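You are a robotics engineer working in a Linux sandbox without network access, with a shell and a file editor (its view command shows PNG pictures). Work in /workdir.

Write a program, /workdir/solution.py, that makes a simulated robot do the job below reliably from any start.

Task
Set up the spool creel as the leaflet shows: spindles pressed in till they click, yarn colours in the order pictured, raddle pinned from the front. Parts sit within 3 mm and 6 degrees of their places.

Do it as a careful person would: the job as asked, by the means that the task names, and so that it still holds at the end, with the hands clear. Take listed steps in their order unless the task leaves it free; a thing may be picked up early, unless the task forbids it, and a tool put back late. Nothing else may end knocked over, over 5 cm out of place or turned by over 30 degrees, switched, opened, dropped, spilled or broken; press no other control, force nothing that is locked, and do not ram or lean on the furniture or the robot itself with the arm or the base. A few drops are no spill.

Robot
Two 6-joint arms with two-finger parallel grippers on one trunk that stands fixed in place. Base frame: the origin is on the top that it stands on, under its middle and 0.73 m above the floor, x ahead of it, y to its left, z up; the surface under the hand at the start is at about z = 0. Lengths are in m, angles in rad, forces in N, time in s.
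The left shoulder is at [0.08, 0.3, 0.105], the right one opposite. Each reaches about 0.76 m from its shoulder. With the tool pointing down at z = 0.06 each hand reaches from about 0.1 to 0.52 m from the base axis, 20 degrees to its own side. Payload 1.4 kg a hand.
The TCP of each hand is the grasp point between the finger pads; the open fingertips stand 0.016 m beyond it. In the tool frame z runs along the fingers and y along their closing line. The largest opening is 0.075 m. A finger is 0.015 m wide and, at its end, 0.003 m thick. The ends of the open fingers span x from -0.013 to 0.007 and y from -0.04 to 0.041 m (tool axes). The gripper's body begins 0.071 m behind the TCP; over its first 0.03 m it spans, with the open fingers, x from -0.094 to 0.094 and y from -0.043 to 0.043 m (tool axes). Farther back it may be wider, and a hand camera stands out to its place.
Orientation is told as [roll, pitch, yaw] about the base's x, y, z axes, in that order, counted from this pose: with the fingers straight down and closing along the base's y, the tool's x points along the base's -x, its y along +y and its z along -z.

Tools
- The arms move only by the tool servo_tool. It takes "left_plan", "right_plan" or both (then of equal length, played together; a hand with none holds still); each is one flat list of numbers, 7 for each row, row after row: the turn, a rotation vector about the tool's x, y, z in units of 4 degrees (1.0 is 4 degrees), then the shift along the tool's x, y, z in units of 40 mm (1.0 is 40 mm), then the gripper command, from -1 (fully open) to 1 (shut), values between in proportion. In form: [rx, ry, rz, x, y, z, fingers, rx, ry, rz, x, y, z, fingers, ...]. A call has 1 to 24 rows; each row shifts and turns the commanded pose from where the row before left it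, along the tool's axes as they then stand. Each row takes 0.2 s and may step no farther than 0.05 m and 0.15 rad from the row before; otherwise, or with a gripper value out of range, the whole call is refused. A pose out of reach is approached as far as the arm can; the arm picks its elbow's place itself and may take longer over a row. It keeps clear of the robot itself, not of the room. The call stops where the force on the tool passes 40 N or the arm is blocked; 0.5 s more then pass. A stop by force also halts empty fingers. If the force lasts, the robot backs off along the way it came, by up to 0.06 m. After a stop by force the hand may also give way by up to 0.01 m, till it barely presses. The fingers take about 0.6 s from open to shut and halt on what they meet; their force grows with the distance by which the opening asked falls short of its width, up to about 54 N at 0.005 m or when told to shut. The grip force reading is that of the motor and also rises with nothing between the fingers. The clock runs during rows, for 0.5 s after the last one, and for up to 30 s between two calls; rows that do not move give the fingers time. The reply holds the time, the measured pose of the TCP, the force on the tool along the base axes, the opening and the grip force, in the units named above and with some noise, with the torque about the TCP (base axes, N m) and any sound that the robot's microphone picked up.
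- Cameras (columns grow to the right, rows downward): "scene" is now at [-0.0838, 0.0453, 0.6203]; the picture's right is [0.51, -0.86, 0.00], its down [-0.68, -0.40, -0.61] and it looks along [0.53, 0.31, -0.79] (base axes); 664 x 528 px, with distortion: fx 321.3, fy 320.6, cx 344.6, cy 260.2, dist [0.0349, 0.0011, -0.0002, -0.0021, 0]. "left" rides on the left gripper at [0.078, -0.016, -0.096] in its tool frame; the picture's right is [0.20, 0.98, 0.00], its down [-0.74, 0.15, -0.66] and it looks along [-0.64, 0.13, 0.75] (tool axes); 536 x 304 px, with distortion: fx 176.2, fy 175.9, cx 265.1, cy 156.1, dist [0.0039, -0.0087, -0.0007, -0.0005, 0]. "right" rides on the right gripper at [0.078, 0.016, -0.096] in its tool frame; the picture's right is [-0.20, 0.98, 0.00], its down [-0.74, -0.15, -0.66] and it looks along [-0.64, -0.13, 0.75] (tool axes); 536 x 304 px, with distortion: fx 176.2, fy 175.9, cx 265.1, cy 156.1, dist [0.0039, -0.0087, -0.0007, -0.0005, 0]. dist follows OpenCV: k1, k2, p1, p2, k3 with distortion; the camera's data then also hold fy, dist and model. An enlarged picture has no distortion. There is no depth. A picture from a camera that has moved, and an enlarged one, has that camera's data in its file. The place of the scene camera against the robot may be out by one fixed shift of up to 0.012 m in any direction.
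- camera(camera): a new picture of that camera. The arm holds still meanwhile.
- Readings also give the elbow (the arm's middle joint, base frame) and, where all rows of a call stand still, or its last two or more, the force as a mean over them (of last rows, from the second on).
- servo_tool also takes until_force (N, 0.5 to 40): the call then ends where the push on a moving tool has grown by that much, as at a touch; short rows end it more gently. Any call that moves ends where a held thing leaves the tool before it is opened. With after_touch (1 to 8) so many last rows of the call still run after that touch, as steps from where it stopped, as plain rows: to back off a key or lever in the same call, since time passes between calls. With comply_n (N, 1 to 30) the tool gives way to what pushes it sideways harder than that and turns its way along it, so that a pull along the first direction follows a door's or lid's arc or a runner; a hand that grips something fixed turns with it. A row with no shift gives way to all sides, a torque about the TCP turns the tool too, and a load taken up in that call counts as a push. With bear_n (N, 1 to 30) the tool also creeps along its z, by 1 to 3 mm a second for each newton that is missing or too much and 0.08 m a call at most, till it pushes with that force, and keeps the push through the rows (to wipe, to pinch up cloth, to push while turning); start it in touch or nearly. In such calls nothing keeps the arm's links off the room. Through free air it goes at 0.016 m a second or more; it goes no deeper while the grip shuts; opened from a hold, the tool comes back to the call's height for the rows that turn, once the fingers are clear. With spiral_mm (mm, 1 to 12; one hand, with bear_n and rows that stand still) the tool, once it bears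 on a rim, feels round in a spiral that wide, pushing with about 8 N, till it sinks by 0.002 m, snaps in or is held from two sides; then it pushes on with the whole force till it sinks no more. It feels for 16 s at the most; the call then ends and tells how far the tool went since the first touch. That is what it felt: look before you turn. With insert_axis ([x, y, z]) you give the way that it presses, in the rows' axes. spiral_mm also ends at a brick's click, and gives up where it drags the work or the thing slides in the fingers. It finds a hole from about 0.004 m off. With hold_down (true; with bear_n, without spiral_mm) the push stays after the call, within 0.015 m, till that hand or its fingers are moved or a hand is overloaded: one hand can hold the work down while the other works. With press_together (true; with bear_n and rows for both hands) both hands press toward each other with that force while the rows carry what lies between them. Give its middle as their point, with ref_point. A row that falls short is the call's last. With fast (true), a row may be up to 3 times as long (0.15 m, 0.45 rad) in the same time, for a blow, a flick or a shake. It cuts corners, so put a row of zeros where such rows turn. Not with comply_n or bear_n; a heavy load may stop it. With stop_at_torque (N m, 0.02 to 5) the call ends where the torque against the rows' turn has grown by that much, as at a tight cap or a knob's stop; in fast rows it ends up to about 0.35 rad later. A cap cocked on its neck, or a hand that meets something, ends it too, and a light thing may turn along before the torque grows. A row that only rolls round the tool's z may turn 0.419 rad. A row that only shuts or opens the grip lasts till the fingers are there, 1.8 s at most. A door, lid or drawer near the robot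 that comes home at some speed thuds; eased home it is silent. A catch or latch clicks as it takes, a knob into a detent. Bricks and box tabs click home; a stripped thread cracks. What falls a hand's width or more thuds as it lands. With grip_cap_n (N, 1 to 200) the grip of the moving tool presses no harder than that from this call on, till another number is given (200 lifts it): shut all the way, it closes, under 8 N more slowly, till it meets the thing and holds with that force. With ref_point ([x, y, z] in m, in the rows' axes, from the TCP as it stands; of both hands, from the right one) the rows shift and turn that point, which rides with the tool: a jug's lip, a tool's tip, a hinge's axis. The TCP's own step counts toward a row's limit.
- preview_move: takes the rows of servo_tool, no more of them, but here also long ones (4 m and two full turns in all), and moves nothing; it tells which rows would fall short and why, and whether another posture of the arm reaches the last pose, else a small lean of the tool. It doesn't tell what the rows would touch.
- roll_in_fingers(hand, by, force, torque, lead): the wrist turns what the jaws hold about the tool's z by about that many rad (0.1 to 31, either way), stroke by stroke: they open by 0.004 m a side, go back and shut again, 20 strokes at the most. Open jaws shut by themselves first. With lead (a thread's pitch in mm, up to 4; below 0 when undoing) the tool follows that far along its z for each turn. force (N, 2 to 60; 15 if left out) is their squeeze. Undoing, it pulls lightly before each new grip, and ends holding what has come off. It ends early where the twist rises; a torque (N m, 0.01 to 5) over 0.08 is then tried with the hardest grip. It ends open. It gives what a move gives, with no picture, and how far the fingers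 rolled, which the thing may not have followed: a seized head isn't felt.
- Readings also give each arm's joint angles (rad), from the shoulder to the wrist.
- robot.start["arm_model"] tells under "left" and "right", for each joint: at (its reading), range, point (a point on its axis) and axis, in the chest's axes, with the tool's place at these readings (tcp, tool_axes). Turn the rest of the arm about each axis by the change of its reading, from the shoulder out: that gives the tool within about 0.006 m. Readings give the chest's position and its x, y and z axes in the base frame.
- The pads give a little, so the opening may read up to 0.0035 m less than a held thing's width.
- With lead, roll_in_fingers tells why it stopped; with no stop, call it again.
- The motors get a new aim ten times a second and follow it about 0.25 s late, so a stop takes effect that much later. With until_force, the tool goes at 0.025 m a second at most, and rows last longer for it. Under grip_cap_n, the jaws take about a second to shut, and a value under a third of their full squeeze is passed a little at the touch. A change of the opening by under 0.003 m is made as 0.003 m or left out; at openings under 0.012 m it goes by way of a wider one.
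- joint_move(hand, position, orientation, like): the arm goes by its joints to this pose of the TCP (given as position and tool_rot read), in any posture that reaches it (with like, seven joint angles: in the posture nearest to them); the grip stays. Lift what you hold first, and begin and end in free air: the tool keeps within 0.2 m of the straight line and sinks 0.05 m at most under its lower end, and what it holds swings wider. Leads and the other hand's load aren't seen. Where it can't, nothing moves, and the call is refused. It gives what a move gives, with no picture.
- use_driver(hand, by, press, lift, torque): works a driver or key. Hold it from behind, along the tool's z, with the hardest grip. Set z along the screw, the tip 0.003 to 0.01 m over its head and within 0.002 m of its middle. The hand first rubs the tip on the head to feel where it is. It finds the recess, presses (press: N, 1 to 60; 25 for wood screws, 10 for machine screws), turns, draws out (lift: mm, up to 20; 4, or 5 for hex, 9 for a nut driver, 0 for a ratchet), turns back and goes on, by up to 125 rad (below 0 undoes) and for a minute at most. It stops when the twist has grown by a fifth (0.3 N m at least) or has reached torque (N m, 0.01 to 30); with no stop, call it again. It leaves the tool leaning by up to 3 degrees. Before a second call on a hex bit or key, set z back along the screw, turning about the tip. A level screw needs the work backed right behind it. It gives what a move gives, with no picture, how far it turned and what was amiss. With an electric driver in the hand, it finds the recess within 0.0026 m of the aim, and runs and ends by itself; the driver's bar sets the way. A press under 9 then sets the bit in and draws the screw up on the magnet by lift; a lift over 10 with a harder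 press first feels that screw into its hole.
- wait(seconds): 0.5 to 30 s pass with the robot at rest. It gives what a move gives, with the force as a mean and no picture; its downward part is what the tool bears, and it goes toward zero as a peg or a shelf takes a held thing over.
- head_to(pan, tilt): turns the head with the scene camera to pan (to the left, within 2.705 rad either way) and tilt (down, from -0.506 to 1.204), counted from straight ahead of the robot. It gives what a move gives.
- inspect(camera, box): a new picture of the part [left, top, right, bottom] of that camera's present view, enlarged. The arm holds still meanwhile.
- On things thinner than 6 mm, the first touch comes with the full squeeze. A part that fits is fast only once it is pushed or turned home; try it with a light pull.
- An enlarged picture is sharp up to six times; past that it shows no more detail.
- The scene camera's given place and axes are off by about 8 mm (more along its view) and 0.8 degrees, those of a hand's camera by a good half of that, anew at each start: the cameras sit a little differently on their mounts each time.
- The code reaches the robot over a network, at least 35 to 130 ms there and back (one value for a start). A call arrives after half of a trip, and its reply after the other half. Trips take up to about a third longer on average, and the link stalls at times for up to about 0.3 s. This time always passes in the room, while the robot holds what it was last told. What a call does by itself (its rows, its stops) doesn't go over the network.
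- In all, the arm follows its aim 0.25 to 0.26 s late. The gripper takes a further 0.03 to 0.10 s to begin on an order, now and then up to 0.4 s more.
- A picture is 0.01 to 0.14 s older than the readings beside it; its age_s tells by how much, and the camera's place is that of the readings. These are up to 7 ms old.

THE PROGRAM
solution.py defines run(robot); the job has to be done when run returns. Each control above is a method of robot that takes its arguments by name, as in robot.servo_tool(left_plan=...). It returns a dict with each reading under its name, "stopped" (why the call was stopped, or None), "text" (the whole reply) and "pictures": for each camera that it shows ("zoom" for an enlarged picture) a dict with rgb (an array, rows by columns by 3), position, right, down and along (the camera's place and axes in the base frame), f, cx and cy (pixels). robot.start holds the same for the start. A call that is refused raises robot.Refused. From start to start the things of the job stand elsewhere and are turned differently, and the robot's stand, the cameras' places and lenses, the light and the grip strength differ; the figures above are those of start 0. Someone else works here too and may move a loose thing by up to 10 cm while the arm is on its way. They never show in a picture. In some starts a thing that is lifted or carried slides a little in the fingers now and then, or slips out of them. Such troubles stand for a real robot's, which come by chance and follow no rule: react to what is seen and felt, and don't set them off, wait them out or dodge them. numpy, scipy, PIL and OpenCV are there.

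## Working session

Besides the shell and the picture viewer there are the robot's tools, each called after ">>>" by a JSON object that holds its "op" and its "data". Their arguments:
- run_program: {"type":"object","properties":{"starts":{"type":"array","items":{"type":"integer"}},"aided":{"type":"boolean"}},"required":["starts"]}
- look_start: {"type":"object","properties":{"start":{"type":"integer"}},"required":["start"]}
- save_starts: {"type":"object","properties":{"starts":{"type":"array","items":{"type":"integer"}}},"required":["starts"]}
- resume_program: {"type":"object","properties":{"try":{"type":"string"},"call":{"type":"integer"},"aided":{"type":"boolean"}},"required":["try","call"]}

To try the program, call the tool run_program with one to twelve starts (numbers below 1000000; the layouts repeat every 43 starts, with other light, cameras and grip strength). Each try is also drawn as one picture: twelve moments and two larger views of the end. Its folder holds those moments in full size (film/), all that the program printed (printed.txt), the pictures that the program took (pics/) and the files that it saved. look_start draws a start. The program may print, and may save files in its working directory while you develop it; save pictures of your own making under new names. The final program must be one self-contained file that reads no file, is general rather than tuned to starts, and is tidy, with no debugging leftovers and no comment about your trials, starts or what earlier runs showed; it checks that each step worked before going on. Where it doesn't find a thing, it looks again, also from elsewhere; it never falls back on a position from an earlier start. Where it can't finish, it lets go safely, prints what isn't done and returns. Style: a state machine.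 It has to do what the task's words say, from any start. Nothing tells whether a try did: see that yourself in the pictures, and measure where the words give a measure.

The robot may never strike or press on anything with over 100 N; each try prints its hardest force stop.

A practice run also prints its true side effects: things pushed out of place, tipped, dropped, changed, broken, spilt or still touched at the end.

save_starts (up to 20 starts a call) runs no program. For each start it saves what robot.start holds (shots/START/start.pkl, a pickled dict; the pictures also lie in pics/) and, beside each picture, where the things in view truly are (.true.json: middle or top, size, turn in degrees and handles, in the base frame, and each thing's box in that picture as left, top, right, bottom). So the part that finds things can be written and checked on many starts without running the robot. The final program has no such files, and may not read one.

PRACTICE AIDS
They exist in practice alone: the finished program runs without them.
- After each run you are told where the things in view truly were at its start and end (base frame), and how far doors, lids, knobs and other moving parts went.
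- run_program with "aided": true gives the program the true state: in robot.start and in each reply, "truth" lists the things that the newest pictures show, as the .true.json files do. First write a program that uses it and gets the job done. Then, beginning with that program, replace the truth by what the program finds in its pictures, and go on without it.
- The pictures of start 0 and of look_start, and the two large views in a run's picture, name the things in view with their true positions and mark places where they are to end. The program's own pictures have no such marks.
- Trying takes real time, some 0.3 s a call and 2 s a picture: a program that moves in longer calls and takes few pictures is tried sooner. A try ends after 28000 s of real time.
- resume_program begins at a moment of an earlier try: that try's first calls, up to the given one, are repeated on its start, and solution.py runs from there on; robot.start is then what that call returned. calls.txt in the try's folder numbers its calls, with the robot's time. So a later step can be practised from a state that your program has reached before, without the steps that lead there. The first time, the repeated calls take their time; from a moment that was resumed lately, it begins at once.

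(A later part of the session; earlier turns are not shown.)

```bash
cd /workdir && cat src/a_geom.py src/b_body.py src/d_kit.py
```

```text
import collections
import itertools

import cv2
import numpy as np
from scipy import ndimage
from scipy.spatial.transform import Rotation

EX, EY, EZ = np.eye(3)
DEG = np.pi / 180


# ----------------------------------------------------------------------------------------------
# Poses (4 x 4 matrices) and shapes
# ----------------------------------------------------------------------------------------------

def turn(vector):
    """Rotation matrix of a rotation vector."""
    return cv2.Rodrigues(np.array(vector, float))[0]


def turn_vector(matrix):
    return Rotation.from_matrix(matrix).as_rotvec()


def pose(position=(0, 0, 0), rotation=None):
    out = np.eye(4)
    out[:3, 3] = position
    if rotation is not None:
        out[:3, :3] = rotation
    return out


def flat_pose(x, y, yaw=0.0, z=0.0):
    return pose((x, y, z), turn(EZ * yaw))


def inverse(a):
    return pose(-a[:3, :3].T @ a[:3, 3], a[:3, :3].T)


def apply(a, points):
    return np.asarray(points, float) @ a[:3, :3].T + a[:3, 3]


def nudged(a, step):
    """Pose a, shifted by step[:3] and turned about its origin by step[3:], in the outer axes."""
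    return pose(a[:3, 3] + step[:3], turn(step[3:]) @ a[:3, :3])


def gap(a, b):
    """The step that nudges pose a onto pose b."""
    return np.r_[b[:3, 3] - a[:3, 3], turn_vector(b[:3, :3] @ a[:3, :3].T)]


def shifted(a, shift):
    return pose(a[:3, 3] + shift, a[:3, :3])


def norm(v, axis=None):
    return np.linalg.norm(v, axis=axis)


def unit(v):
    return v / np.maximum(np.linalg.norm(v, axis=-1, keepdims=True), 1e-12)


def angle_between(a, b):
    return float(np.arccos(np.clip(unit(a) @ unit(b), -1, 1)))


def yaw_of(a):
    return float(np.arctan2(a[1, 0], a[0, 0]))


def wrapped(angle, period=2 * np.pi):
    return (angle + period / 2) % period - period / 2


class Shape:
    """Boxes and rods along a thing's own axes, and the edges that a camera can see on it."""

    def __init__(self, spacing=0.002):
        self.spacing = spacing
        self.boxes, self.rods, self.barrels = [], [], []
        self.points, self.tangents = np.zeros((0, 3)), np.zeros((0, 3))
        self.facing = np.zeros((0, 3))
        self.low, self.high = np.full(3, np.inf), np.full(3, -np.inf)

    def _fill(self, low, high):
        self.low, self.high = np.minimum(self.low, low), np.maximum(self.high, high)

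    def _edge(self, points, tangents, facing=(0, 0, 0)):
        self.points = np.vstack([self.points, points])
        self.tangents = np.vstack([self.tangents, np.broadcast_to(tangents, points.shape)])
        self.facing = np.vstack([self.facing, np.broadcast_to(facing, points.shape)])
        return self

    def line(self, a, b, facing=(0, 0, 0)):
        a, b = np.array(a, float), np.array(b, float)
        count = int(np.clip(norm(b - a) / self.spacing, 2, 60))
        return self._edge(a + np.outer((np.arange(count) + 0.5) / count, b - a), unit(b - a), facing)

    def loop(self, corners, facing=(0, 0, 0)):
        for a, b in zip(corners, np.roll(corners, -1, 0)):
            self.line(a, b, facing)
        return self

    def ring(self, centre, axis, radius, facing=0):
        count = int(np.clip(2 * np.pi * radius / self.spacing, 16, 48))
        angles = np.arange(count)[:, None] * 2 * np.pi / count
        u, v = np.eye(3)[(axis + 1) % 3], np.eye(3)[(axis + 2) % 3]
        return self._edge(centre + radius * (np.cos(angles) * u + np.sin(angles) * v),
                          np.cos(angles) * v - np.sin(angles) * u, facing * np.eye(3)[axis])

    def prism(self, outline, axis, low, high):
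        """Edges of a flat outline, drawn out along an axis."""
        ends = [np.insert(np.array(outline, float), axis, level, 1) for level in (low, high)]
        for a, b in zip(*ends):
            self.line(a, b)
        return self.loop(ends[0]).loop(ends[1])

    def box(self, low, high, edges=True):
        low, high = np.array(low, float), np.array(high, float)
        self.boxes.append(((low + high) / 2, (high - low) / 2))
        self._fill(low, high)
        if edges:
            self.prism([low[:2], (high[0], low[1]), high[:2], (low[0], high[1])], 2, low[2], high[2])
        return self

    def rod(self, at, axis, low, high, radius, rims=(True, True), edges=True):
        a, b = (np.insert(np.array(at, float), axis, level) for level in (low, high))
        self.rods.append(((a + b) / 2, axis, radius, (high - low) / 2))
        self._fill(a - np.insert([radius] * 2, axis, 0), b + np.insert([radius] * 2, axis, 0))
        if edges:
            self.barrels.append((a, b, radius))
            for end, rim in zip((a, b), rims):
                if rim:
                    self.ring(end, axis, radius)
        return self

    def edges_from(self, eye):
        """Points and tangents of the edges, with the rods' outlines as seen from the eye."""
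        front = ((eye - self.points) * self.facing).sum(1) >= 0
        points, tangents = [self.points[front]], [self.tangents[front]]
        for a, b, radius in self.barrels:
            along = unit(b - a)
            across = eye - a - along * (along @ (eye - a))
            if norm(across) > 1.2 * radius:
                cosine = radius / norm(across)
                count = int(np.clip(norm(b - a) / self.spacing, 3, 40))
                spine = a + np.outer((np.arange(count) + 0.5) / count, b - a)
                for sign in (1, -1):
                    side = sign * np.sqrt(1 - cosine ** 2) * np.cross(along, unit(across))
                    points.append(spine + radius * (cosine * unit(across) + side))
                    tangents.append(np.tile(along, (count, 1)))
        return np.vstack(points), np.vstack(tangents)

    def first_hit(self, eye, points, grow=0.0):
        """How far along each line from the eye to a point the shape begins (1: at the point)."""
        way = points - eye
        way = np.where(np.abs(way) < 1e-9, 1e-9, way)
        best = np.full(len(points), np.inf)
        for centre, half in self.boxes:
            a, b = (centre - half - grow - eye) / way, (centre + half + grow - eye) / way
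            near, far = np.minimum(a, b).max(1), np.maximum(a, b).min(1)
            best = np.where((near < far) & (far > 0), np.minimum(best, near), best)
        for centre, axis, radius, half in self.rods:
            flat = [i for i in range(3) if i != axis]
            start, d = (eye - centre)[flat], way[:, flat]
            square, middle = (d * d).sum(1), -(d @ start)
            root = middle ** 2 - square * (start @ start - (radius + grow) ** 2)
            reach = np.sqrt(np.maximum(root, 0))
            a, b = ((centre[axis] + s * (half + grow) - eye[axis]) / way[:, axis] for s in (-1, 1))
            near = np.maximum((middle - reach) / square, np.minimum(a, b))
            far = np.minimum((middle + reach) / square, np.maximum(a, b))
            best = np.where((root > 0) & (near < far) & (far > 0), np.minimum(best, near), best)
        return best

    def distance(self, points):
        """Signed distance of points from the shape."""
        best = np.full(len(points), np.inf)
        beyond = [np.abs(points - centre) - half for centre, half in self.boxes]
        for centre, axis, radius, half in self.rods:
            d = points - centre
            beyond.append(np.c_[norm(np.delete(d, axis, 1), 1) - radius, np.abs(d[:, axis]) - half])
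        for d in beyond:
            best = np.minimum(best, norm(np.maximum(d, 0), 1) + np.minimum(d.max(1), 0))
        return best

    def corners(self):
        """Corners of the box round the whole shape."""
        return np.array(list(itertools.product(*zip(self.low, self.high))))

    def lowest(self, placed):
        """Height of the lowest point when the shape has that pose."""
        up = placed[2, :3]
        return placed[2, 3] + min([up @ centre - np.abs(up) @ half for centre, half in self.boxes]
                                  + [up @ centre - abs(up[axis]) * half - radius * norm(np.delete(up, axis))
                                     for centre, axis, radius, half in self.rods])

    def skin(self, spacing):
        """Points spread over the surface."""
        ticks = [np.linspace(a, b, int((b - a) / 0.001) + 1) for a, b in zip(self.low, self.high)]
        grid = np.stack(np.meshgrid(*ticks), -1).reshape(-1, 3)
        points = np.vstack([self.points, grid[np.abs(self.distance(grid)) < 0.0005]])
        return points[np.unique(np.round(points / spacing), axis=0, return_index=True)[1]]


# ----------------------------------------------------------------------------------------------
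# The arms: kinematics and bodies. Joint angles count from the upper arm upright, the rest level.
# ----------------------------------------------------------------------------------------------

JOINT_AXES = (2, 1, 1, 1, 2, 0)
JOINT_PLACES = np.array([(0, 0, 0), (0.02, 0, 0.105), (0, 0, 0.264), (0.245, 0, 0.06), (0.074, 0, 0), (0, 0, 0)])
JOINT_LOW = np.array([-2.58, -1.536, -1.25, -1.536, -1.536, -2.059])
JOINT_HIGH = np.array([2.58, 2.059, 1.483, 1.536, 1.536, 2.059])
FLANGE = pose((0.166, 0, -0.044), turn(EY * np.pi / 2))
WIDEST = 0.075
FINGERTIP = 0.016


def link_poses(q):
    """Poses of the six links in the arm's base frame, the last one being the tool's. q: (..., 6)."""
    q = np.asarray(q, float)
    poses = []
    for j, axis in enumerate(JOINT_AXES):
        step = np.zeros(q.shape[:-1] + (4, 4)) + pose(JOINT_PLACES[j])
        u, v = (axis + 1) % 3, (axis + 2) % 3
        step[..., u, u] = step[..., v, v] = np.cos(q[..., j])
        step[..., v, u], step[..., u, v] = np.sin(q[..., j]), -np.sin(q[..., j])
        poses.append(poses[-1] @ step if poses else step)
    poses[-1] = poses[-1] @ FLANGE
    return np.stack(poses, -3)


def tool_pose(q):
    return link_poses(q)[..., -1, :, :]


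def joints_for(tools):
    """Joint angles for tool poses in the arm's base frame; not a number where out of reach."""
    wrist = tools @ inverse(FLANGE)
    x, y, z = np.moveaxis(wrist[..., :3, 3], -1, 0)
    swing = np.arctan2(y, x)
    cosine, sine = np.cos(swing)[..., None], np.sin(swing)[..., None]
    ahead = cosine * wrist[..., 0, :3] + sine * wrist[..., 1, :3]
    aside = cosine * wrist[..., 1, :3] - sine * wrist[..., 0, :3]
    pitch = wrapped(np.arctan2(-wrist[..., 2, 0], ahead[..., 0]) - np.pi / 2) + np.pi / 2
    out = np.hypot(x, y) - JOINT_PLACES[1, 0] - JOINT_PLACES[4, 0] * np.cos(pitch)
    up = z - JOINT_PLACES[1, 2] + JOINT_PLACES[4, 0] * np.sin(pitch)
    upper, fore, span = JOINT_PLACES[2, 2], norm(JOINT_PLACES[3]), np.hypot(out, up)
    with np.errstate(invalid="ignore"):
        shoulder = np.arctan2(out, up) - np.arccos((span ** 2 + upper ** 2 - fore ** 2) / (2 * span * upper))
        elbow = np.arccos((span ** 2 - upper ** 2 - fore ** 2) / (2 * upper * fore))
    elbow = elbow - np.arctan2(JOINT_PLACES[3, 0], JOINT_PLACES[3, 2])
    return np.stack([swing, shoulder, elbow, pitch - shoulder - elbow, np.arcsin(np.clip(aside[..., 0], -1, 1)),
                     np.arctan2(-aside[..., 2], aside[..., 1])], -1)


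def joint_room(q):
    """Angle left to the nearest joint limit; below zero where the pose is out of reach."""
    return np.nan_to_num(np.minimum(q - JOINT_LOW, JOINT_HIGH - q).min(-1), nan=-1.0)


def finger_section(z):
    """Thickness of a finger, and the x of its slanted edge, at a z of the tool's frame."""
    return (np.interp(z, (-0.058, -0.028, -0.008, 0.016), (0.024, 0.014, 0.007, 0.003)),
            np.interp(z, (-0.05, -0.035, 0.016), (-0.095, -0.055, -0.008)))


def finger_balls(opening):
    """Balls (x, y, z, radius, margin) that fill both fingers. The margin counts against the guarded zones."""
    balls = []
    for z in (0.0135, 0.009, 0.004, -0.0015, -0.008, -0.016, -0.026, -0.038, -0.05):
        thickness, slant = finger_section(z)
        radius = max(thickness / 2, 0.0025)
        first, last = 0.007 - radius, slant + radius
        for x in np.linspace(first, last, int((first - last) / (1.7 * radius)) + 2):
            balls += [(x, side * (opening + thickness) / 2, z, radius, 0.007) for side in (1, -1)]
    return np.array(balls)


def hand_balls(camera):
    """Balls that fill the gripper's body and its camera."""
    body = [(x, y, -0.07, 0.018, 0.01) for x in (-0.08, -0.056, -0.031, -0.007) for y in (-0.028, 0, 0.028)]
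    motor = [(-0.044, 0, z, 0.034, -0.003) for z in (-0.11, -0.14, -0.17)]
    seat = np.array(camera) + (0.005, 0, -0.016)
    return np.array(body + motor + [(*seat, 0.023, -0.005), (0.048, seat[1], -0.107, 0.012, 0), (0.02, seat[1], -0.1, 0.012, 0)])


def guard_distance(points, links):
    """Distance of rows of points from the zones round an arm's foot, shoulder and upper arm that the robot bars hands from."""
    foot = np.abs(points) - (0.04, 0.11, 0.061)
    shoulder = points - (links[:, 0] @ (0.015, 0, 0.105, 1))[:, None, :3]
    upper = (points - links[:, 1, None, :3, 3]) @ links[:, 1, :3, :3]
    upper[..., 2] -= upper[..., 2].clip(0.02, 0.26)
    return np.minimum.reduce([norm(foot.clip(0), -1), norm(shoulder, -1) - 0.056, norm(upper, -1) - 0.046])


def gripper_shape(opening):
    """What the gripper hides from its camera."""
    shape = Shape().box((-0.094, -0.043, -0.083), (0.007, 0.043, -0.052), False)
    for side in (1, -1):
        for front, back in itertools.pairwise((0.016, 0.01, 0.003, -0.005, -0.014, -0.025, -0.038, -0.052)):
            thickness, slant = finger_section(back)
            inner, outer = sorted((side * opening / 2, side * (opening / 2 + thickness)))
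            shape.box((slant, inner, back), (0.007, outer, front), False)
    return shape


def finger_edges(opening):
    """The edges of the fingers that the hand's camera sees."""
    shape = Shape()
    for side in (1, -1):
        def at(x, y, z):
            return x, side * (opening / 2 + y), z
        shape.line(at(0.007, 0.0003, 0.016), at(0.007, 0.0025, 0.016))
        shape.line(at(0.007, 0.0028, 0.014), at(0.007, 0.006, -0.004))
        shape.line(at(0.007, 0.00715, -0.01), at(0.007, 0.0197, -0.04))
        shape.line(at(-0.0121, 0, 0.012), at(-0.0462, 0.0018, -0.028), (0, -side, 0))
    return shape


LINKS = [
    Shape().rod((0, 0), 2, 0, 0.085, 0.036).rod((0.02, 0.105), 1, -0.037, 0.037, 0.034),
    Shape().box((-0.028, -0.03, 0.02), (0.028, 0.03, 0.25)).rod((0, 0.264), 1, -0.042, 0.042, 0.036),
    Shape().box((0, -0.042, 0), (0.09, 0.042, 0.085)).box((0.09, -0.025, 0.035), (0.275, 0.025, 0.085)),
    Shape().rod((0.074, 0), 2, 0.02, 0.085, 0.032).box((0, -0.035, -0.02), (0.06, 0.035, 0.06)),
    Shape().rod((0, 0), 0, -0.035, 0.04, 0.032),
    Shape().box((-0.094, -0.043, -0.083), (0.007, 0.043, -0.05)).rod((-0.044, 0), 2, -0.175, -0.083, 0.031)
    .box((-0.05, -0.045, -0.05), (0.007, 0.045, FINGERTIP)).box((0, -0.035, -0.13), (0.102, 0.035, -0.094)),
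]
LINK_BALLS = {
    1: np.array([(0, 0, z, 0.038) for z in (0.09, 0.135, 0.18, 0.225)] + [(0, 0, 0.264, 0.052)]),
    2: np.array([(0.03, 0, 0.05, 0.055)] + [(x, 0, 0.06, 0.036) for x in (0.1, 0.15, 0.2)] + [(0.245, 0, 0.06, 0.045)]),
    3: np.array([(0.04, 0, 0.045, 0.042), (0.074, 0, 0.055, 0.042)]),
}


# ----------------------------------------------------------------------------------------------
# The kit. A part's origin is the end that goes in first, and its z points out of its seat.
# ----------------------------------------------------------------------------------------------

PAD = np.array([-0.003, 0, 0.003])
DOWN = np.diag([-1.0, 1.0, -1.0])
Grasp = collections.namedtuple("Grasp", "tool width cost")


def grasps(width, heights, tilts, azimuth=0, along=(0,), pad=PAD):
    """Tool poses in a part's frame. heights maps where the pads may sit to what that costs."""
    found = []
    for (height, cost), tilt, y in itertools.product(heights.items(), tilts, along):
        rotation = turn(EZ * azimuth * DEG) @ turn(-EY * tilt * DEG) @ DOWN
        found.append(Grasp(pose((0, y, height), rotation) @ pose(-np.array(pad)), width, cost))
    return found


class Kind:
    """A sort of thing.

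    tints are the colours that it shows, turns tells how many turns about its z look alike, tips by which
    angles (about x, about y) it is tipped when it rests on a level, and grain how finely it is searched for.
    """

    def __init__(self, name, shape, tints, turns=1, tips=((0, 0),), grain=0.005):
        self.name, self.shape, self.tints, self.round, self.grain = name, shape, np.array(tints), turns > 2, grain
        self.turns = np.array([flat_pose(0, 0, 2 * np.pi * k / turns) for k in range(turns)])
        self.corners = shape.corners()
        self.middle = self.corners.mean(0)
        inner = np.random.default_rng(0).uniform(shape.low, shape.high, (3000, 3))
        self.core = inner[shape.distance(inner) < -0.0015][:60]
        tipped = [pose(rotation=turn(np.r_[tip, 0] * DEG)) for tip in tips]
        self.rests = [shifted(rest, -EZ * shape.lowest(rest)) for rest in tipped]
        self.slots = []

    def alike(self, a, b, within):
        """Tells whether two poses look the same."""
        return norm((a @ self.turns - b) @ np.c_[self.corners, np.ones(8)].T, 1).max(1).min() < within


class Part(Kind):
    """A sort of thing that is to be put into a seat.

    On the way there its feet meet mouths at these heights over the seat, a taper as long as lead
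    guides them in, stir is how widely it feels for them, and push is the force that seats it at the most.
    The fingers open by release to let go. A part that is let go short of its seat is taken the rest of
    the way by one of the pushes. It counts as home when it is measured no more than play over the seat.
    """

    def __init__(self, name, shape, tints, turns, tips, grain, holds, mouths, lead, stir, push, play,
                 squeeze=200, feet=((0, 0, 0),), release=0.008, short=0.0, pushes=()):
        super().__init__(name, shape, tints, turns, tips, grain)
        self.mouths, self.lead, self.push, self.play, self.squeeze = mouths, lead, push, play, squeeze
        self.stir, self.feet = np.array(stir), np.array(feet, float)
        self.release, self.short, self.pushes = release, short, pushes
        skin = shape.skin(0.009)
        self.balls = np.c_[skin, np.tile((0.001, -0.008), (len(skin), 1))]
        hand = np.vstack([hand_balls((0.078, y, -0.096)) for y in (0.016, -0.016)])
        self.grasps = [g for g in holds if (shape.distance(apply(g.tool, hand[:, :3])) - hand[:, 3]).min() > 0.004]


class Thing:
    """A thing in the room. It follows its base, the thing that it sits in."""

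    def __init__(self, kind, placed):
        self.kind, self.local, self.base, self.colour, self.home = kind, placed, None, None, False
        self.slots = kind.slots

    @property
    def pose(self):
        return self.base.pose @ self.local if self.base else self.local

    @pose.setter
    def pose(self, placed):
        self.local = inverse(self.base.pose) @ placed if self.base else placed

    def sit_in(self, base):
        placed, self.base = self.pose, base
        self.pose = placed

    @property
    def pivot(self):
        """The point of its own that it turns about when it gives."""
        return np.zeros(3) if self.home else self.kind.middle

    @property
    def name(self):
        return f"{self.colour} {self.kind.name}" if self.colour else self.kind.name

    @property
    def middle(self):
        return apply(self.pose, self.kind.middle)

    def corners(self):
        return apply(self.pose, self.kind.corners)


def socket(shape, x, y, z, half_x, half_y):
    return shape.loop(np.array([(x + a * half_x, y + b * half_y, z) for a, b in ((1, 1), (-1, 1), (-1, -1), (1, -1))]), EZ)


def board_shape():
    shape = Shape().box((-0.087, -0.17, 0), (0.087, 0.17, BOARD_TOP))
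    for x, y in HOLES:
        shape.ring((x, y, BOARD_TOP), 2, 0.0041, 1)
    for x, y in SOCKETS:
        socket(shape, x, y, BOARD_TOP, 0.0092, 0.0072)
    return shape


def holder_shape():
    shape = Shape().box((-0.0219, -0.0523, 0), (0.0219, 0.0523, 0.0177))
    for y in (0.0325, -0.0325):
        socket(shape, 0, y, 0.0177, 0.01, 0.008)
    return shape


def rests_shape():
    shape = Shape()
    for y, side in itertools.product((0.09, -0.09), (1, -1)):
        near, far = sorted((side * 0.006, side * 0.0148))
        shape.box((near, y - 0.0118, 0), (far, y + 0.0118, 0.0171))
    return shape


def leaflet_shape():
    shape = Shape(0.004).box((0, -0.2105, 0), (0.03, 0.2105, 0.302), False)
    shape.loop([(0, -0.2105, 0), (0, 0.2105, 0), (0, 0.2105, 0.302), (0, -0.2105, 0.302)])
    for y in (-0.101, 0, 0.101):
        shape.line((0, y, 0.0075), (0, y, 0.271))
    for z in (0.1395, 0.271):
        shape.line((0, -0.2, z), (0, 0.2, z))
    return shape.loop(on_leaflet(np.array([(1, 1), (-1, 1), (-1, -1), (1, -1)]) * (0.087, 0.17)))


def on_leaflet(points):
    """Where the leaflet's view from above shows points of the base."""
    return (0, -0.1514, 0.0655) + 0.267 * np.c_[np.zeros(len(points)), points[:, ::-1]]


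def spindle_shape():
    shape = Shape().rod((0, 0), 2, 0, 0.0143, 0.004, (False, False)).rod((0, 0), 2, 0.0143, 0.0252, 0.0119)
    return shape.rod((0, 0), 2, 0.0252, 0.103, 0.004, (False, False)).rod((0, 0), 2, 0.103, 0.106, 0.002, edges=False)


def spool_shape():
    shape = Shape().rod((0, 0), 2, 0.002, 0.066, 0.0218).rod((0, 0), 2, 0, 0.068, 0.007, edges=False)
    return shape.ring((0, 0, 0.068), 2, 0.0046, 1).ring((0, 0, 0), 2, 0.0046, -1)


def post_shape():
    shape = Shape().box((-0.009, -0.007, 0.0016), (0.009, 0.007, 0.016)).box((-0.007, -0.005, 0), (0.007, 0.005, 0.002), False)
    shape.box((-0.01475, -0.01175, 0.016), (0.01475, 0.01175, 0.0617), False)
    half = [(0.01475, 0.016), (0.01475, 0.0856), (0.00555, 0.0856), (0.00555, 0.0617)]
    shape.prism(half + [(-x, z) for x, z in half[::-1]], 1, -0.01175, 0.01175)
    for side in (1, -1):
        near, far = sorted((side * 0.00555, side * 0.01475))
        shape.box((near, -0.01175, 0.0617), (far, 0.01175, 0.0856), False)
        shape.ring((side * 0.015, 0, POST_EYE), 0, 0.0035, side)
    return shape


def raddle_shape():
    shape = Shape().box((-0.0049, -0.1222, 0), (0.0049, 0.1222, 0.009), False).box((-0.0049, -0.15, 0.009), (0.0049, 0.15, 0.0294), False)
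    half = [(0.1222, 0), (0.1222, 0.009), (0.1499, 0.009), (0.1499, 0.0294)]
    shape.prism(half + [(-y, z) for y, z in half[::-1]], 0, -0.0049, 0.0049)
    for end in (1, -1):
        for side in (1, -1):
            shape.ring((side * 0.005, end * 0.135, RADDLE_EYE), 0, 0.0038, side)
        for y in (0.025, 0.05, 0.075, 0.1):
            shape.rod((0, end * y), 2, 0.0294, 0.049, 0.0019, (False, False))
    return shape


def pin_shape():
    shape = Shape(0.001).rod((0, 0), 2, 0.0025, 0.0348, 0.003, (False, False)).rod((0, 0), 2, 0.0378, 0.048, 0.0079)
    shape.rod((0, 0), 2, 0, 0.0025, 0.0016, edges=False).rod((0, 0), 2, 0.0348, 0.051, 0.0049, edges=False)
    return shape.ring((0, 0, 0), 2, 0.0016).ring((0, 0, 0.051), 2, 0.0049)


BOARD_TOP = 0.024
POST_EYE = 0.073
RADDLE_EYE = 0.0191
HOLES = np.array([(0.058, 0.125), (0, 0.075), (0.058, 0.025), (0, -0.025), (0.058, -0.075), (0, -0.125)])
SOCKETS = np.array([(-0.062, 0.135), (-0.062, -0.135)])

# Tints are redness, blueness and lightness: logarithms of ratios, counted from the table's colour.
PAPER, PALE_WOOD = (-0.22, 0.4, 0.4), (-0.12, 0.19, 0.15)
YARNS = {"blue": (-0.5, 1.0, -1.05), "orange": (0.36, -0.5, 0), "cream": (-0.14, 0.26, 0.05), "green": (-0.43, -0.3, -0.55),
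         "yellow": (0.06, -0.8, 0), "red": (1.03, 0.46, -0.9), "pink": (0.36, 0.57, -0.2), "purple": (0.32, 0.92, -0.9)}

BOARD = Kind("base", board_shape(), [(0.01, -0.03, 0.27)], grain=0.009)
LEAFLET = Kind("leaflet", leaflet_shape(), [PAPER], 1, [(0, 30)], 0.009)
RACK = Kind("spindle rack", Shape().box((-0.015, -0.09, 0), (0.015, 0.09, 0.0177)), [PALE_WOOD], 2)
HOLDER = Kind("post holder", holder_shape(), [PALE_WOOD], 2)
BLOCK = Kind("pin block", Shape().box((-0.0124, -0.0449, 0), (0.0124, 0.0449, 0.0396)), [PALE_WOOD])
RESTS = Kind("raddle rests", rests_shape(), [(-0.09, 0.13, -0.2)], 2, grain=0.004)

SPINDLE = Part("spindle", spindle_shape(), [(-0.2, 0.38, -0.9), (-0.08, 0.21, 0)], 24, [(0, 95.8)], 0.004,
               grasps(0.008, {0.058: 0, 0.07: 0.15, 0.085: 0.4, 0.097: 0.8}, range(0, 76, 15))
               + grasps(0.008, {0.05: 1.5, 0.062: 1.5}, (-60, -50), pad=(0.002, 0, 0.011))
               + grasps(0.008, {0.05: 2}, (75, 90), pad=(0, 0, 0.01)),
               mouths=(0.014,), lead=0.001, stir=(0.0018, 0.0018, 0), push=33, play=0.002)
SPOOL = Part("spool", spool_shape(), list(YARNS.values()), 24, [(0, 0), (0, 90)], 0.005,
             grasps(0.044, {0.04: 0, 0.052: 0.1}, range(-30, 76, 15)) + grasps(0.044, {0.04: 0.6}, (-60, -45, 90)),
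             mouths=(0.08,), lead=0.003, stir=(0.0015, 0.0015, 0), push=3, play=0.003, squeeze=25)
POST = Part("post", post_shape(), [(0.24, -0.1, -0.7), (0.11, 0.08, -0.4)], 2, [(0, 0), (0, 90), (90, 0)], 0.004,
            grasps(0.024, {0.048: 0}, range(-60, 76, 15)) + grasps(0.03, {0.055: 0, 0.075: 0.15}, range(-60, 76, 15), 90)
            + grasps(0.024, {0.048: 0.4}, (-60, -50, 60, 70, 90), pad=(0, 0, 0.008))
            + grasps(0.03, {0.055: 0.4, 0.072: 0.5}, (-60, -50, 60, 70, 90), 90, pad=(0, 0, 0.009)),
            mouths=(0.016,), lead=0.002, stir=(0.0015, 0.0015, 0), push=10, play=0.003)
RADDLE = Part("raddle", raddle_shape(), [(-0.1, 0.13, 0.2)], 2, [(0, 0), (0, 90)], 0.006,
              grasps(0.01, {0.02: 0}, range(-45, 46, 15), 90, (0, 0.037, -0.037, 0.062, -0.062))
              + grasps(0.01, {0.02: 3}, range(-45, 61, 15), 90, (0.113, -0.113, 0.138, -0.138)),
              mouths=(0.0236, 0.009), lead=0.002, stir=(0.0015, 0.002, 0.01), push=8, play=0.0045, feet=((0, 0.135, 0), (0, -0.135, 0)))
PIN = Part("pin", pin_shape(), [(0.65, 0.33, -0.2)], 24, [(0, 82.1)], 0.003,
           grasps(0.016, {0.0505: 0, 0.0525: 0.3, 0.055: 0.8}, range(-70, 31, 10))
           + grasps(0.016, {0.048: 0, 0.051: 0.5}, range(60, 121, 10))
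           + grasps(0.016, {0.049: 0.8, 0.052: 1}, (-90, -80, 80, 90), pad=(0, 0, 0.012)),
           mouths=(0.0348,), lead=0.0015, stir=(0.0015, 0.0015, 0), push=0, play=0.0018, release=0.018, short=0.013,
           pushes=grasps(0, {0.051: 0}, (-10, 0, 10), pad=(0, 0, 0.016)) + grasps(0, {0.051: 0}, (70, 80, 90), pad=(0.007, 0, 0.01))
           + grasps(0, {0.0515: 0}, (-40, -50, -60), pad=(-0.0135, 0, 0.01))
           + grasps(0, {0.0535: 0.5}, (-75,), pad=(-0.0117, 0, 0.012)) + grasps(0, {0.0555: 1.5}, (-90,), pad=(-0.0095, 0, 0.0145)))

LEAFLET.rests[0][2, 3] = 0.002
LEAFLET.core[:, 0] = 0.002
KIT = {BOARD: 1, LEAFLET: 1, HOLDER: 1, BLOCK: 1, RACK: 2, POST: 2, SPINDLE: 6, PIN: 2, RADDLE: 1, RESTS: 1, SPOOL: len(YARNS)}
PARTS = [kind for kind in KIT if isinstance(kind, Part)]
FIXTURES = [kind for kind in KIT if kind not in PARTS]
RACK.slots = [(SPINDLE, pose((0, y, 0.004))) for y in (0.07, 0, -0.07)]
HOLDER.slots = [(POST, pose((0, y, 0.002))) for y in (0.0325, -0.0325)]
BLOCK.slots = [(PIN, pose((0.0207, y, 0.028), turn(-EY * 92 * DEG))) for y in (0.027, -0.027)]
```

```bash
cd /workdir && cat src/c_vision.py src/e_robot.py
```

```text
# ----------------------------------------------------------------------------------------------
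# Pictures, and fitting the edges of known shapes to them
# ----------------------------------------------------------------------------------------------

def camera_pose(picture):
    axes = np.array([picture["right"], picture["down"], picture["along"]], float).T
    return pose(picture["position"], Rotation.from_matrix(axes).as_matrix())


class View:
    """A picture without distortion, and eye, the pose of its camera."""

    def __init__(self, rgb, f, centre, eye):
        self.rgb, self.f, self.centre, self.eye = np.ascontiguousarray(rgb), f, np.array(centre), eye
        self.size = np.array(self.rgb.shape[1::-1])
        self.smooth = cv2.GaussianBlur(self.rgb.astype(np.float32), (0, 0), 0.7)

    def pixels(self, local):
        return local[..., :2] / np.maximum(local[..., 2:], 1e-3) * self.f + self.centre

    def project(self, points):
        return self.pixels(apply(inverse(self.eye), points))

    def inside(self, pixels, border=3):
        return ((pixels > border) & (pixels < self.size - 1 - border)).all(-1)

    def rays(self, pixels):
        flat = (np.asarray(pixels, float) - self.centre) / self.f
        return np.concatenate([flat, np.ones_like(flat[..., :1])], -1) @ self.eye[:3, :3].T

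    def on_level(self, pixels, z):
        rays = self.rays(pixels)
        return self.eye[:3, 3] + rays * (z - self.eye[2, 3]) / np.minimum(rays[..., 2:], -1e-3)

    def sample(self, pixels, image=None):
        """Values of the image at an array of pixels of any shape."""
        image = self.smooth if image is None else image
        flat = pixels.reshape(-1, 2).astype(np.float32)
        grid = np.pad(flat, ((0, 512 - len(flat) % 512), (0, 0))).reshape(-1, 512, 2)
        values = cv2.remap(image, grid, None, cv2.INTER_LINEAR, borderMode=cv2.BORDER_REPLICATE)
        return values.reshape(-1, *image.shape[2:])[:len(flat)].reshape(pixels.shape[:-1] + image.shape[2:])


def visible_edges(view, shape, placed, hiders=(), most=260):
    """Edge points and tangents that show in the view. Poses are given in the camera's frame."""
    eye = inverse(placed)[:3, 3]
    points, tangents = shape.edges_from(eye)
    local = apply(placed, points)
    keep = (local[:, 2] > 0.02) & (view is None or view.inside(view.pixels(local)))
    keep &= norm(np.cross(tangents, unit(points - eye)), 1) > 0.15
    points, tangents, local = points[keep], tangents[keep], local[keep]
    keep = shape.first_hit(eye, points, -0.0002) > 1 - 0.0008 / norm(local, 1)
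    for other, other_placed, grow in hiders:
        back = inverse(other_placed)
        keep &= other.first_hit(back[:3, 3], apply(back, local), grow) > 1 - 0.004 / norm(local, 1)
    chosen = np.flatnonzero(keep)
    if len(chosen) > most:
        chosen = chosen[np.linspace(0, len(chosen) - 1, most).astype(int)]
    return points[chosen], tangents[chosen]


def edge_normals(view, placed, points, tangents):
    pixels = view.pixels(apply(placed, points))
    along = unit(view.pixels(apply(placed, points + 1e-4 * tangents)) - pixels)
    return pixels, along[:, ::-1] * (1, -1)


def edge_candidates(view, pixels, normals, reach, count=3):
    """Offsets along the normals of the clearest edges within reach, and how clear each is (0..1)."""
    steps = np.arange(-reach - 2, reach + 3)
    aside = np.array([-1.5, 0, 1.5])[:, None, None, None] * (normals[:, ::-1] * (1, -1))[:, None]
    where = pixels[:, None] + steps[:, None] * normals[:, None]
    colours = view.sample(where + aside).mean(0)
    level = (colours[:, 3:-1] + colours[:, 1:-3]).mean(2) / 2 + 50
    slope = norm(colours[:, 2:] - colours[:, :-2], 2)
    before, middle, after = slope[:, :-2], slope[:, 1:-1], slope[:, 2:]
    peaks = np.where((middle > before) & (middle >= after) & view.inside(where[:, 2:-2], 1), middle / level, 0)
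    offsets = steps[2:-2] + 0.5 * (before - after) / np.minimum(before - 2 * middle + after, -1e-6)
    order = np.argsort(-peaks, 1)[:, :count]
    clear = np.clip((np.take_along_axis(peaks, order, 1) - 0.03) / 0.12, 0, 1)
    return np.take_along_axis(offsets, order, 1), clear


class Fit:
    """Finds the parameters at which the edges of shapes lie on the edges in pictures.

    scene(x) lists (view, shape, the shape's pose in the camera's frame, hiders) for parameters x,
    which are expected about zero with the given covariance.
    """

    def __init__(self, scene, covariance, start=None):
        self.scene, self.prior = scene, np.linalg.inv(covariance)
        self.x = np.zeros(len(covariance)) if start is None else np.array(start, float)
        self.covariance, self.information = covariance, np.zeros_like(covariance)
        self.support, self.counts = [], []

    def _measure(self, reach):
        terms = self.scene(self.x)
        moved = [self.scene(self.x + 1e-5 * e) for e in np.eye(len(self.x))]
        found = []
        for k, (view, shape, placed, hiders) in enumerate(terms):
            points, tangents = visible_edges(view, shape, placed, hiders)
            pixels, normals = edge_normals(view, placed, points, tangents)
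            slopes = [((view.pixels(apply(m[k][2], points)) - pixels) * normals).sum(1) / 1e-5 for m in moved]
            found.append((np.array(slopes).T, *edge_candidates(view, pixels, normals, reach)))
        self.counts = [len(f[0]) for f in found]
        return [np.vstack(part) for part in zip(*found)]

    def _best_step(self, slopes, offsets, clear, widths, step):
        for width in widths:
            misses = offsets - (slopes @ step)[:, None]
            weights = clear * np.exp(-0.5 * (misses / width) ** 2)
            weights /= weights.sum(1, keepdims=True) + 0.3
            noise = 4 * max(width, 1.0) ** 2
            information = slopes.T @ (weights.sum(1)[:, None] * slopes) / noise
            pull = slopes.T @ (weights * offsets).sum(1) / noise - self.prior @ self.x
            step = np.linalg.solve(information + self.prior, pull)
        misses = offsets - (slopes @ step)[:, None]
        hits = (clear * np.exp(-0.5 * (misses / 1.2) ** 2)).max(1)
        score = hits.sum() - 0.5 * (self.x + step) @ self.prior @ (self.x + step)
        return score, step, information, hits

    def run(self, reach=12, tries=12):
        """Fits within so many pixels of the start, from several first guesses; returns itself."""
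        random = np.random.default_rng(0)
        for stage, now in enumerate((reach, max(4, reach // 3), 3)):
            slopes, offsets, clear = self._measure(int(now))
            if not len(slopes):
                self.support = [0.0] * len(self.counts)
                return self
            zero = np.zeros(len(self.x))
            results = [self._best_step(slopes, offsets, clear, np.geomspace(now / 2, 0.8, 8), zero)]
            for _ in range(tries if stage == 0 else 0):
                guess = random.multivariate_normal(zero, self.covariance)
                guess *= min(1, 0.5 * now / (np.std(slopes @ guess) + 1e-9))
                results.append(self._best_step(slopes, offsets, clear, np.geomspace(max(now / 4, 1), 0.8, 8), guess))
            self.score, step, self.information, hits = max(results, key=lambda r: r[0])
            self.x = self.x + step
        self.covariance = np.linalg.inv(self.information + self.prior)
        self.support = [float(h.mean()) if len(h) else 0.0 for h in np.split(hits, np.cumsum(self.counts)[:-1])]
        return self


# ----------------------------------------------------------------------------------------------
# The robot: cameras and arms that learn how far they truly lie from their readings
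# ----------------------------------------------------------------------------------------------

class Setback(Exception):
    """A step did not work out; the job looks again and tries anew."""


class Lost(Setback):
    """A thing is not where it was thought to be."""

    def __init__(self, thing):
        super().__init__(f"the {thing.name} is not where it was")
        self.thing = thing


class Camera:
    """A camera whose true pose hangs on a vector of errors, kept by a Kalman filter."""

    def __init__(self, robot, name, spreads):
        self.robot, self.name, self.held = robot, name, None
        self.errors = np.zeros(len(spreads))
        self.covariance = self.first_covariance = np.diag(np.square(spreads))
        picture = robot.start["pictures"][name]
        self.f, self.centre = picture["f"], np.array([picture["cx"], picture["cy"]])
        self.size = np.array(picture["rgb"].shape[1::-1])

    def eye(self, errors=None):
        raise NotImplementedError

    def slopes(self):
        here = self.eye()
        return np.array([gap(here, self.eye(self.errors + 1e-6 * e)) / 1e-6 for e in np.eye(len(self.errors))]).T

    def spread(self):
        slopes = self.slopes()
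        return slopes @ self.covariance @ slopes.T

    def learn(self, step, covariance, slopes=None):
        """Takes in that the camera lies a step from where it was thought, known to that covariance."""
        slopes = self.slopes() if slopes is None else slopes
        before = slopes @ self.covariance @ slopes.T
        gain = self.covariance @ slopes.T @ np.linalg.inv(before)
        self.errors = self.errors + gain @ step
        self.covariance = self.covariance - gain @ (before - covariance) @ gain.T

    def pixels(self, points):
        local = apply(inverse(self.eye()), points)
        return local[:, :2] / np.maximum(local[:, 2:], 0.02) * self.f + self.centre

    def picture(self, low=None, high=None):
        """An enlarged picture of the pixels from low to high, or of the whole view."""
        low, high = (np.zeros(2), self.size) if low is None else np.clip([low, high], 0, self.size)
        half = self.size / 2 * np.clip(np.max((high - low) / self.size), 1 / 6, 1)
        middle = np.clip((low + high) / 2, half, self.size - half)
        box = [int(round(v)) for v in (*(middle - half), *(middle + half))]
        picture = self.robot.inspect(camera=self.name, box=box)["pictures"]["zoom"]
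        return View(picture["rgb"], picture["f"], (picture["cx"], picture["cy"]), self.eye())

    def mosaic(self, count):
        """The whole view, put together from count by count enlarged pictures of matched brightness."""
        whole = self.picture()
        rgb = cv2.resize(whole.rgb, None, fx=count, fy=count)
        f, centre = whole.f * count, (whole.centre + 0.5) * count - 0.5
        for corner in np.array(list(itertools.product(range(count), repeat=2))):
            tile = self.picture(corner * self.size / count - 4, (corner + 1) * self.size / count + 4)
            onto = np.c_[np.eye(2) * f / tile.f, centre - tile.centre * f / tile.f]
            piece = cv2.warpAffine(tile.rgb, onto, rgb.shape[1::-1], borderMode=cv2.BORDER_REPLICATE)
            covered = cv2.warpAffine(np.ones(tile.rgb.shape[:2], np.uint8), onto, rgb.shape[1::-1], flags=cv2.INTER_NEAREST) > 0
            rgb[covered] = np.minimum(piece[covered] * (rgb[covered].mean(0) / piece[covered].mean(0)), 255)
        return View(rgb, f, centre, self.eye())

    def picture_of(self, points, border=0.05):
        pixels = self.pixels(points)
        return self.picture(pixels.min(0) - border * self.f, pixels.max(0) + border * self.f)


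class Head(Camera):
    def __init__(self, robot):
        super().__init__(robot, "scene", [0.008] * 3 + [0.8 * DEG] * 3)
        self.told = camera_pose(robot.start["pictures"]["scene"])
        self.pan, self.tilt = robot.start["head pan, tilt"]

    def eye(self, errors=None):
        return self.told @ nudged(np.eye(4), self.errors if errors is None else errors)

    def turn_to(self, pan, tilt):
        self.robot.head_to(pan=float(pan), tilt=float(tilt))
        self.told = camera_pose(self.robot.camera(camera="scene")["pictures"]["scene"])
        self.covariance = self.covariance + np.diag([0.006 ** 2] * 3 + [0.005 ** 2] * 3) * abs(pan - self.pan)
        self.pan, self.tilt = pan, tilt


class Arm(Camera):
    """An arm with its hand camera. Joint angles q are as read; poses are the true ones."""

    BASE, OFFSET, GAIN, SAG, PLAY, MOUNT = (slice(k, k + 6) for k in range(0, 36, 6))
    PLAY_SPREAD = np.array([0.004, 0.003, 0.003, 0.004, 0.005, 0.005])
    USUAL = np.array([0, 0.3, 0, 1.0, 0, 0])
    STICKING = np.array([0.0013, 0.0035, 0.0028, 0.011, 0.007, 0.009])
    STIFFNESS = np.array([200, 400, 400, 22, 14, 11])

    def __init__(self, robot, side):
        super().__init__(robot, side, np.r_[0.011, 0.011, 0.003, 0.003, 0.003, 0.01, [0.04] * 6, [0.015] * 6,
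                                            1e-6, 0.02, 0.02, 0.02, 0.01, 1e-6, self.PLAY_SPREAD, [0.004] * 3, [0.007] * 3])
        sign = 1 if side == "left" else -1
        self.stand, self.parked = pose((0.06, 0.3 * sign, 0)), np.array([2.3 * sign, 0.4, -0.45, 1.45, 0, 0])
        self.q = self.grip = None
        self.clicked = self.calibrated = False
        self.trouble = collections.Counter()
        self.take(robot.start)
        self.aim, self.asked = self.q, min(self.opening, WIDEST)
        self.mount = inverse(self.stand @ self.read) @ camera_pose(robot.start["pictures"][side])
        self.balls = hand_balls(self.mount[:3, 3])

    def take(self, reply):
        """Keeps a reply's readings. The play in each joint is the less known the farther it has turned."""
        rotation = Rotation.from_euler("xyz", reply[self.name + "_tool_rot"]).as_matrix() @ DOWN
        self.read = inverse(self.stand) @ pose(reply[self.name + "_position"], rotation)
        self.opening, self.force = reply[self.name + "_opening"], np.array(reply[self.name + "_contact_force"])
        before, self.q = self.q, joints_for(self.read)
        if before is not None:
            kept = np.ones(len(self.errors))
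            kept[self.PLAY] = np.exp(-np.abs(self.q - before) / 0.3 - 0.02)
            self.errors = self.errors * kept
            self.covariance = self.covariance * np.outer(kept, kept)
            self.covariance[self.PLAY, self.PLAY] += np.diag((1 - kept[self.PLAY] ** 2) * self.PLAY_SPREAD ** 2)

    @property
    def is_parked(self):
        return np.abs(self.q - self.parked).max() < 0.1

    @property
    def load(self):
        return self.held and (self.held.kind, self.grip)

    def bend(self, q, errors):
        """How far the joints truly are from the readings q."""
        pitches = np.cumsum(q[..., 1:4], -1)
        levers = np.stack([0.9 * np.sin(pitches[..., 0]), 0.6 * np.cos(pitches[..., 1] - 0.2), 0.2 * np.cos(pitches[..., 2])], -1)
        load = np.zeros(q.shape)
        load[..., 1:4] = np.cumsum(levers[..., ::-1], -1)[..., ::-1]
        load[..., 4] = np.sin(q[..., 4])
        return errors[self.OFFSET] + errors[self.PLAY] + errors[self.GAIN] * (q - self.USUAL) + errors[self.SAG] * load

    def links(self, q=None, errors=None):
        q, errors = self.q if q is None else q, self.errors if errors is None else errors
        return nudged(self.stand, errors[self.BASE]) @ link_poses(q + self.bend(q, errors))

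    def tool(self, q=None, errors=None):
        return self.links(q, errors)[..., -1, :, :]

    def seat(self, errors=None):
        """The camera's pose in the tool's frame."""
        return nudged(self.mount, (self.errors if errors is None else errors)[self.MOUNT])

    def eye(self, errors=None):
        return self.tool(errors=errors) @ self.seat(errors)

    def joints(self, tools):
        """The readings at which the tool truly has these poses."""
        true = joints_for(inverse(nudged(self.stand, self.errors[self.BASE])) @ tools)
        q = true
        for _ in range(3):
            q = true - self.bend(q, self.errors)
        return q

    def fit_fingers(self, view):
        """Finds how the camera sits on the hand from the fingers in its picture."""
        edges, seat = finger_edges(self.opening), self.seat()
        fit = Fit(lambda x: [(view, edges, inverse(nudged(seat, x)), ())], self.covariance[self.MOUNT, self.MOUNT]).run(30, 40)
        if fit.support[0] > 0.7:
            self.learn(fit.x, fit.covariance, np.eye(len(self.errors))[self.MOUNT])
        return fit.support[0] > 0.7

    def play(self, path, opening=None, free=True, **options):
        """Aims the joints along a path and returns the reply. free tells that the hand touches nothing."""
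        self.asked = self.asked if opening is None else float(np.clip(opening, 0, WIDEST))
        if joint_room(np.array(path)).min() < -0.04:
            raise Setback("the hand can't reach that far")
        for first in range(0, len(path), 24):
            rows, last = [], tool_pose(self.aim)
            for aim in tool_pose(path[first:first + 24]):
                step = inverse(last) @ aim
                spin = turn_vector(step[:3, :3])
                scale = min(1, 0.149 / max(norm(spin), 1e-9), 0.0495 / max(norm(step[:3, 3]), 1e-9))
                rows += [*(scale * spin / (4 * DEG)), *(scale * step[:3, 3] / 0.04), 1 - 2 * self.asked / WIDEST]
                last = last @ pose(scale * step[:3, 3], turn(scale * spin))
            reply = self.robot.servo_tool(**{self.name + "_plan": [float(v) for v in rows]}, **options)
            self.take(reply)
            self.clicked |= "snap" in reply["text"] or "click" in reply["text"]
            self.aim = self.q if reply["stopped"] else joints_for(last)
            trace_call(self, path, options, reply)  #DEV
            if reply["stopped"]:
                break
        if free:
            self.aim = (self.aim + self.q + np.clip(self.aim - self.q, -self.STICKING, self.STICKING)) / 2
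        else:
            self.covariance[self.PLAY, self.PLAY] += np.diag(self.PLAY_SPREAD ** 2)
        if self.held:
            self.held.pose = self.tool() @ self.grip
        return reply

    def led(self, path):
        """The aims at which the sticking joints follow a path."""
        leads, lead = [], np.clip(self.aim - self.q, -self.STICKING, self.STICKING)
        for move in np.diff(np.vstack([self.q, path]), axis=0):
            lead = lead + (np.sign(move) * self.STICKING - lead) * np.tanh(np.abs(move) / self.STICKING)
            leads.append(lead)
        return path + np.array(leads)

    def sweep(self, *goals, opening=None):
        """Moves through free air, straight in the joints and easing into each goal."""
        for goal in goals:
            note('   sweep', self.name[0], self.q, '->', goal)  #DEV
            fine = tool_pose(np.linspace(self.q, goal, 21))
            steps = np.array([gap(a, b) for a, b in itertools.pairwise(fine)])
            count = int(30 * max(norm(steps[:, :3], 1).max() / 0.044, norm(steps[:, 3:], 1).max() / 0.14)) + 2
            shares = np.minimum(np.arange(1, count + 3)[:, None] / count, 1)
            reply = self.play(self.led(self.q + (3 * shares ** 2 - 2 * shares ** 3) * (goal - self.q)), opening)
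            if reply["stopped"] or norm(gap(self.read, tool_pose(goal))[:3]) > 0.025:
                raise Setback("the arm was stopped on its way")

    def slide(self, goal, stride=0.01, **options):
        """Moves the tool along a straight line to a pose."""
        start = self.tool()
        step = gap(start, goal)
        count = int(max(norm(step[:3]) / stride, norm(step[3:]) / (5 * stride))) + 1
        shares = np.minimum(np.arange(1, count + 2) / count, 1)
        return self.play(self.led(self.joints(np.array([nudged(start, share * step) for share in shares]))), **options)

    def levers(self, point):
        """How each joint shifts and turns a point of the tool."""
        here, *moved = self.tool(self.q + 1e-5 * np.vstack([np.zeros(6), np.eye(6)])) @ pose(point)
        return np.array([gap(here, there) for there in moved]) / 1e-5

    def steer(self, point, steps, shifts, **options):
        """Takes a point of the tool through small steps and shifts from where it is.

        The wrist is soft and sticks, so it takes part in the steps alone; the three stiff joints make the shifts.
        """
        levers = self.levers(point)
        path = self.q + np.linalg.solve(levers.T, np.transpose(steps)).T
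        path[:, :3] += np.linalg.solve(levers[:3, :3].T, np.transpose(shifts)).T
        return self.play(self.led(path), comply_n=30, **options)

    def settle(self, goal, point=(0, 0, 0), within=0.0007, lean=0.015, calls=5, **options):
        """Brings the tool to a pose, judged at one of its points."""
        for left in range(calls, 0, -1):
            miss = gap(self.tool() @ pose(point), goal @ pose(point))
            askew = norm(miss[3:]) > lean and left > calls / 2
            if norm(miss[:3]) < within and not askew:
                return
            if norm(miss[:3]) > 0.006 or norm(miss[3:]) > 0.05:
                reply = self.slide(goal, **options)
            else:
                reply = self.steer(point, [miss * askew] * 2, [miss[:3] * (not askew)] * 2, **options)
            if reply["stopped"]:
                raise Setback("the hand met something")

    def press(self, goal, point, direction, most):
        """Aims farther and farther beyond a pose, until the push at a point of the tool is that hard or something clicks."""
        rest, lean = self.joints(goal), self.levers(point)[:, :3] / self.STIFFNESS[:, None]
        asked = direction * min(most, 16)
        for _ in range(7):
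            aim = rest + lean @ asked
            reply = self.play(self.aim + np.outer((0.35, 0.7, 1, 1), aim - self.aim), free=False)
            felt = -self.force @ direction
            note('push', asked, gap(goal @ pose(point), self.tool() @ pose(point))[:3] * 1000, self.force)  #DEV
            if self.clicked or reply["stopped"] or felt > most - 1 or norm(asked) > 2.5 * most:
                return
            aside = self.force + felt * direction
            asked = asked + direction * np.clip(1.6 * (most - felt), 4, 12) + 0.6 * unit(aside) * max(norm(aside) - 4, 0)

    def relax(self):
        """Lets the joints give way until the hand bears on nothing."""
        for _ in range(4):
            before = self.read
            self.play([self.q] * 2, free=False)
            if norm(gap(before, self.read)[:3]) < 0.001:
                return

    def set_fingers(self, opening, **options):
        return self.play([self.aim] * 3, opening, **options)
```

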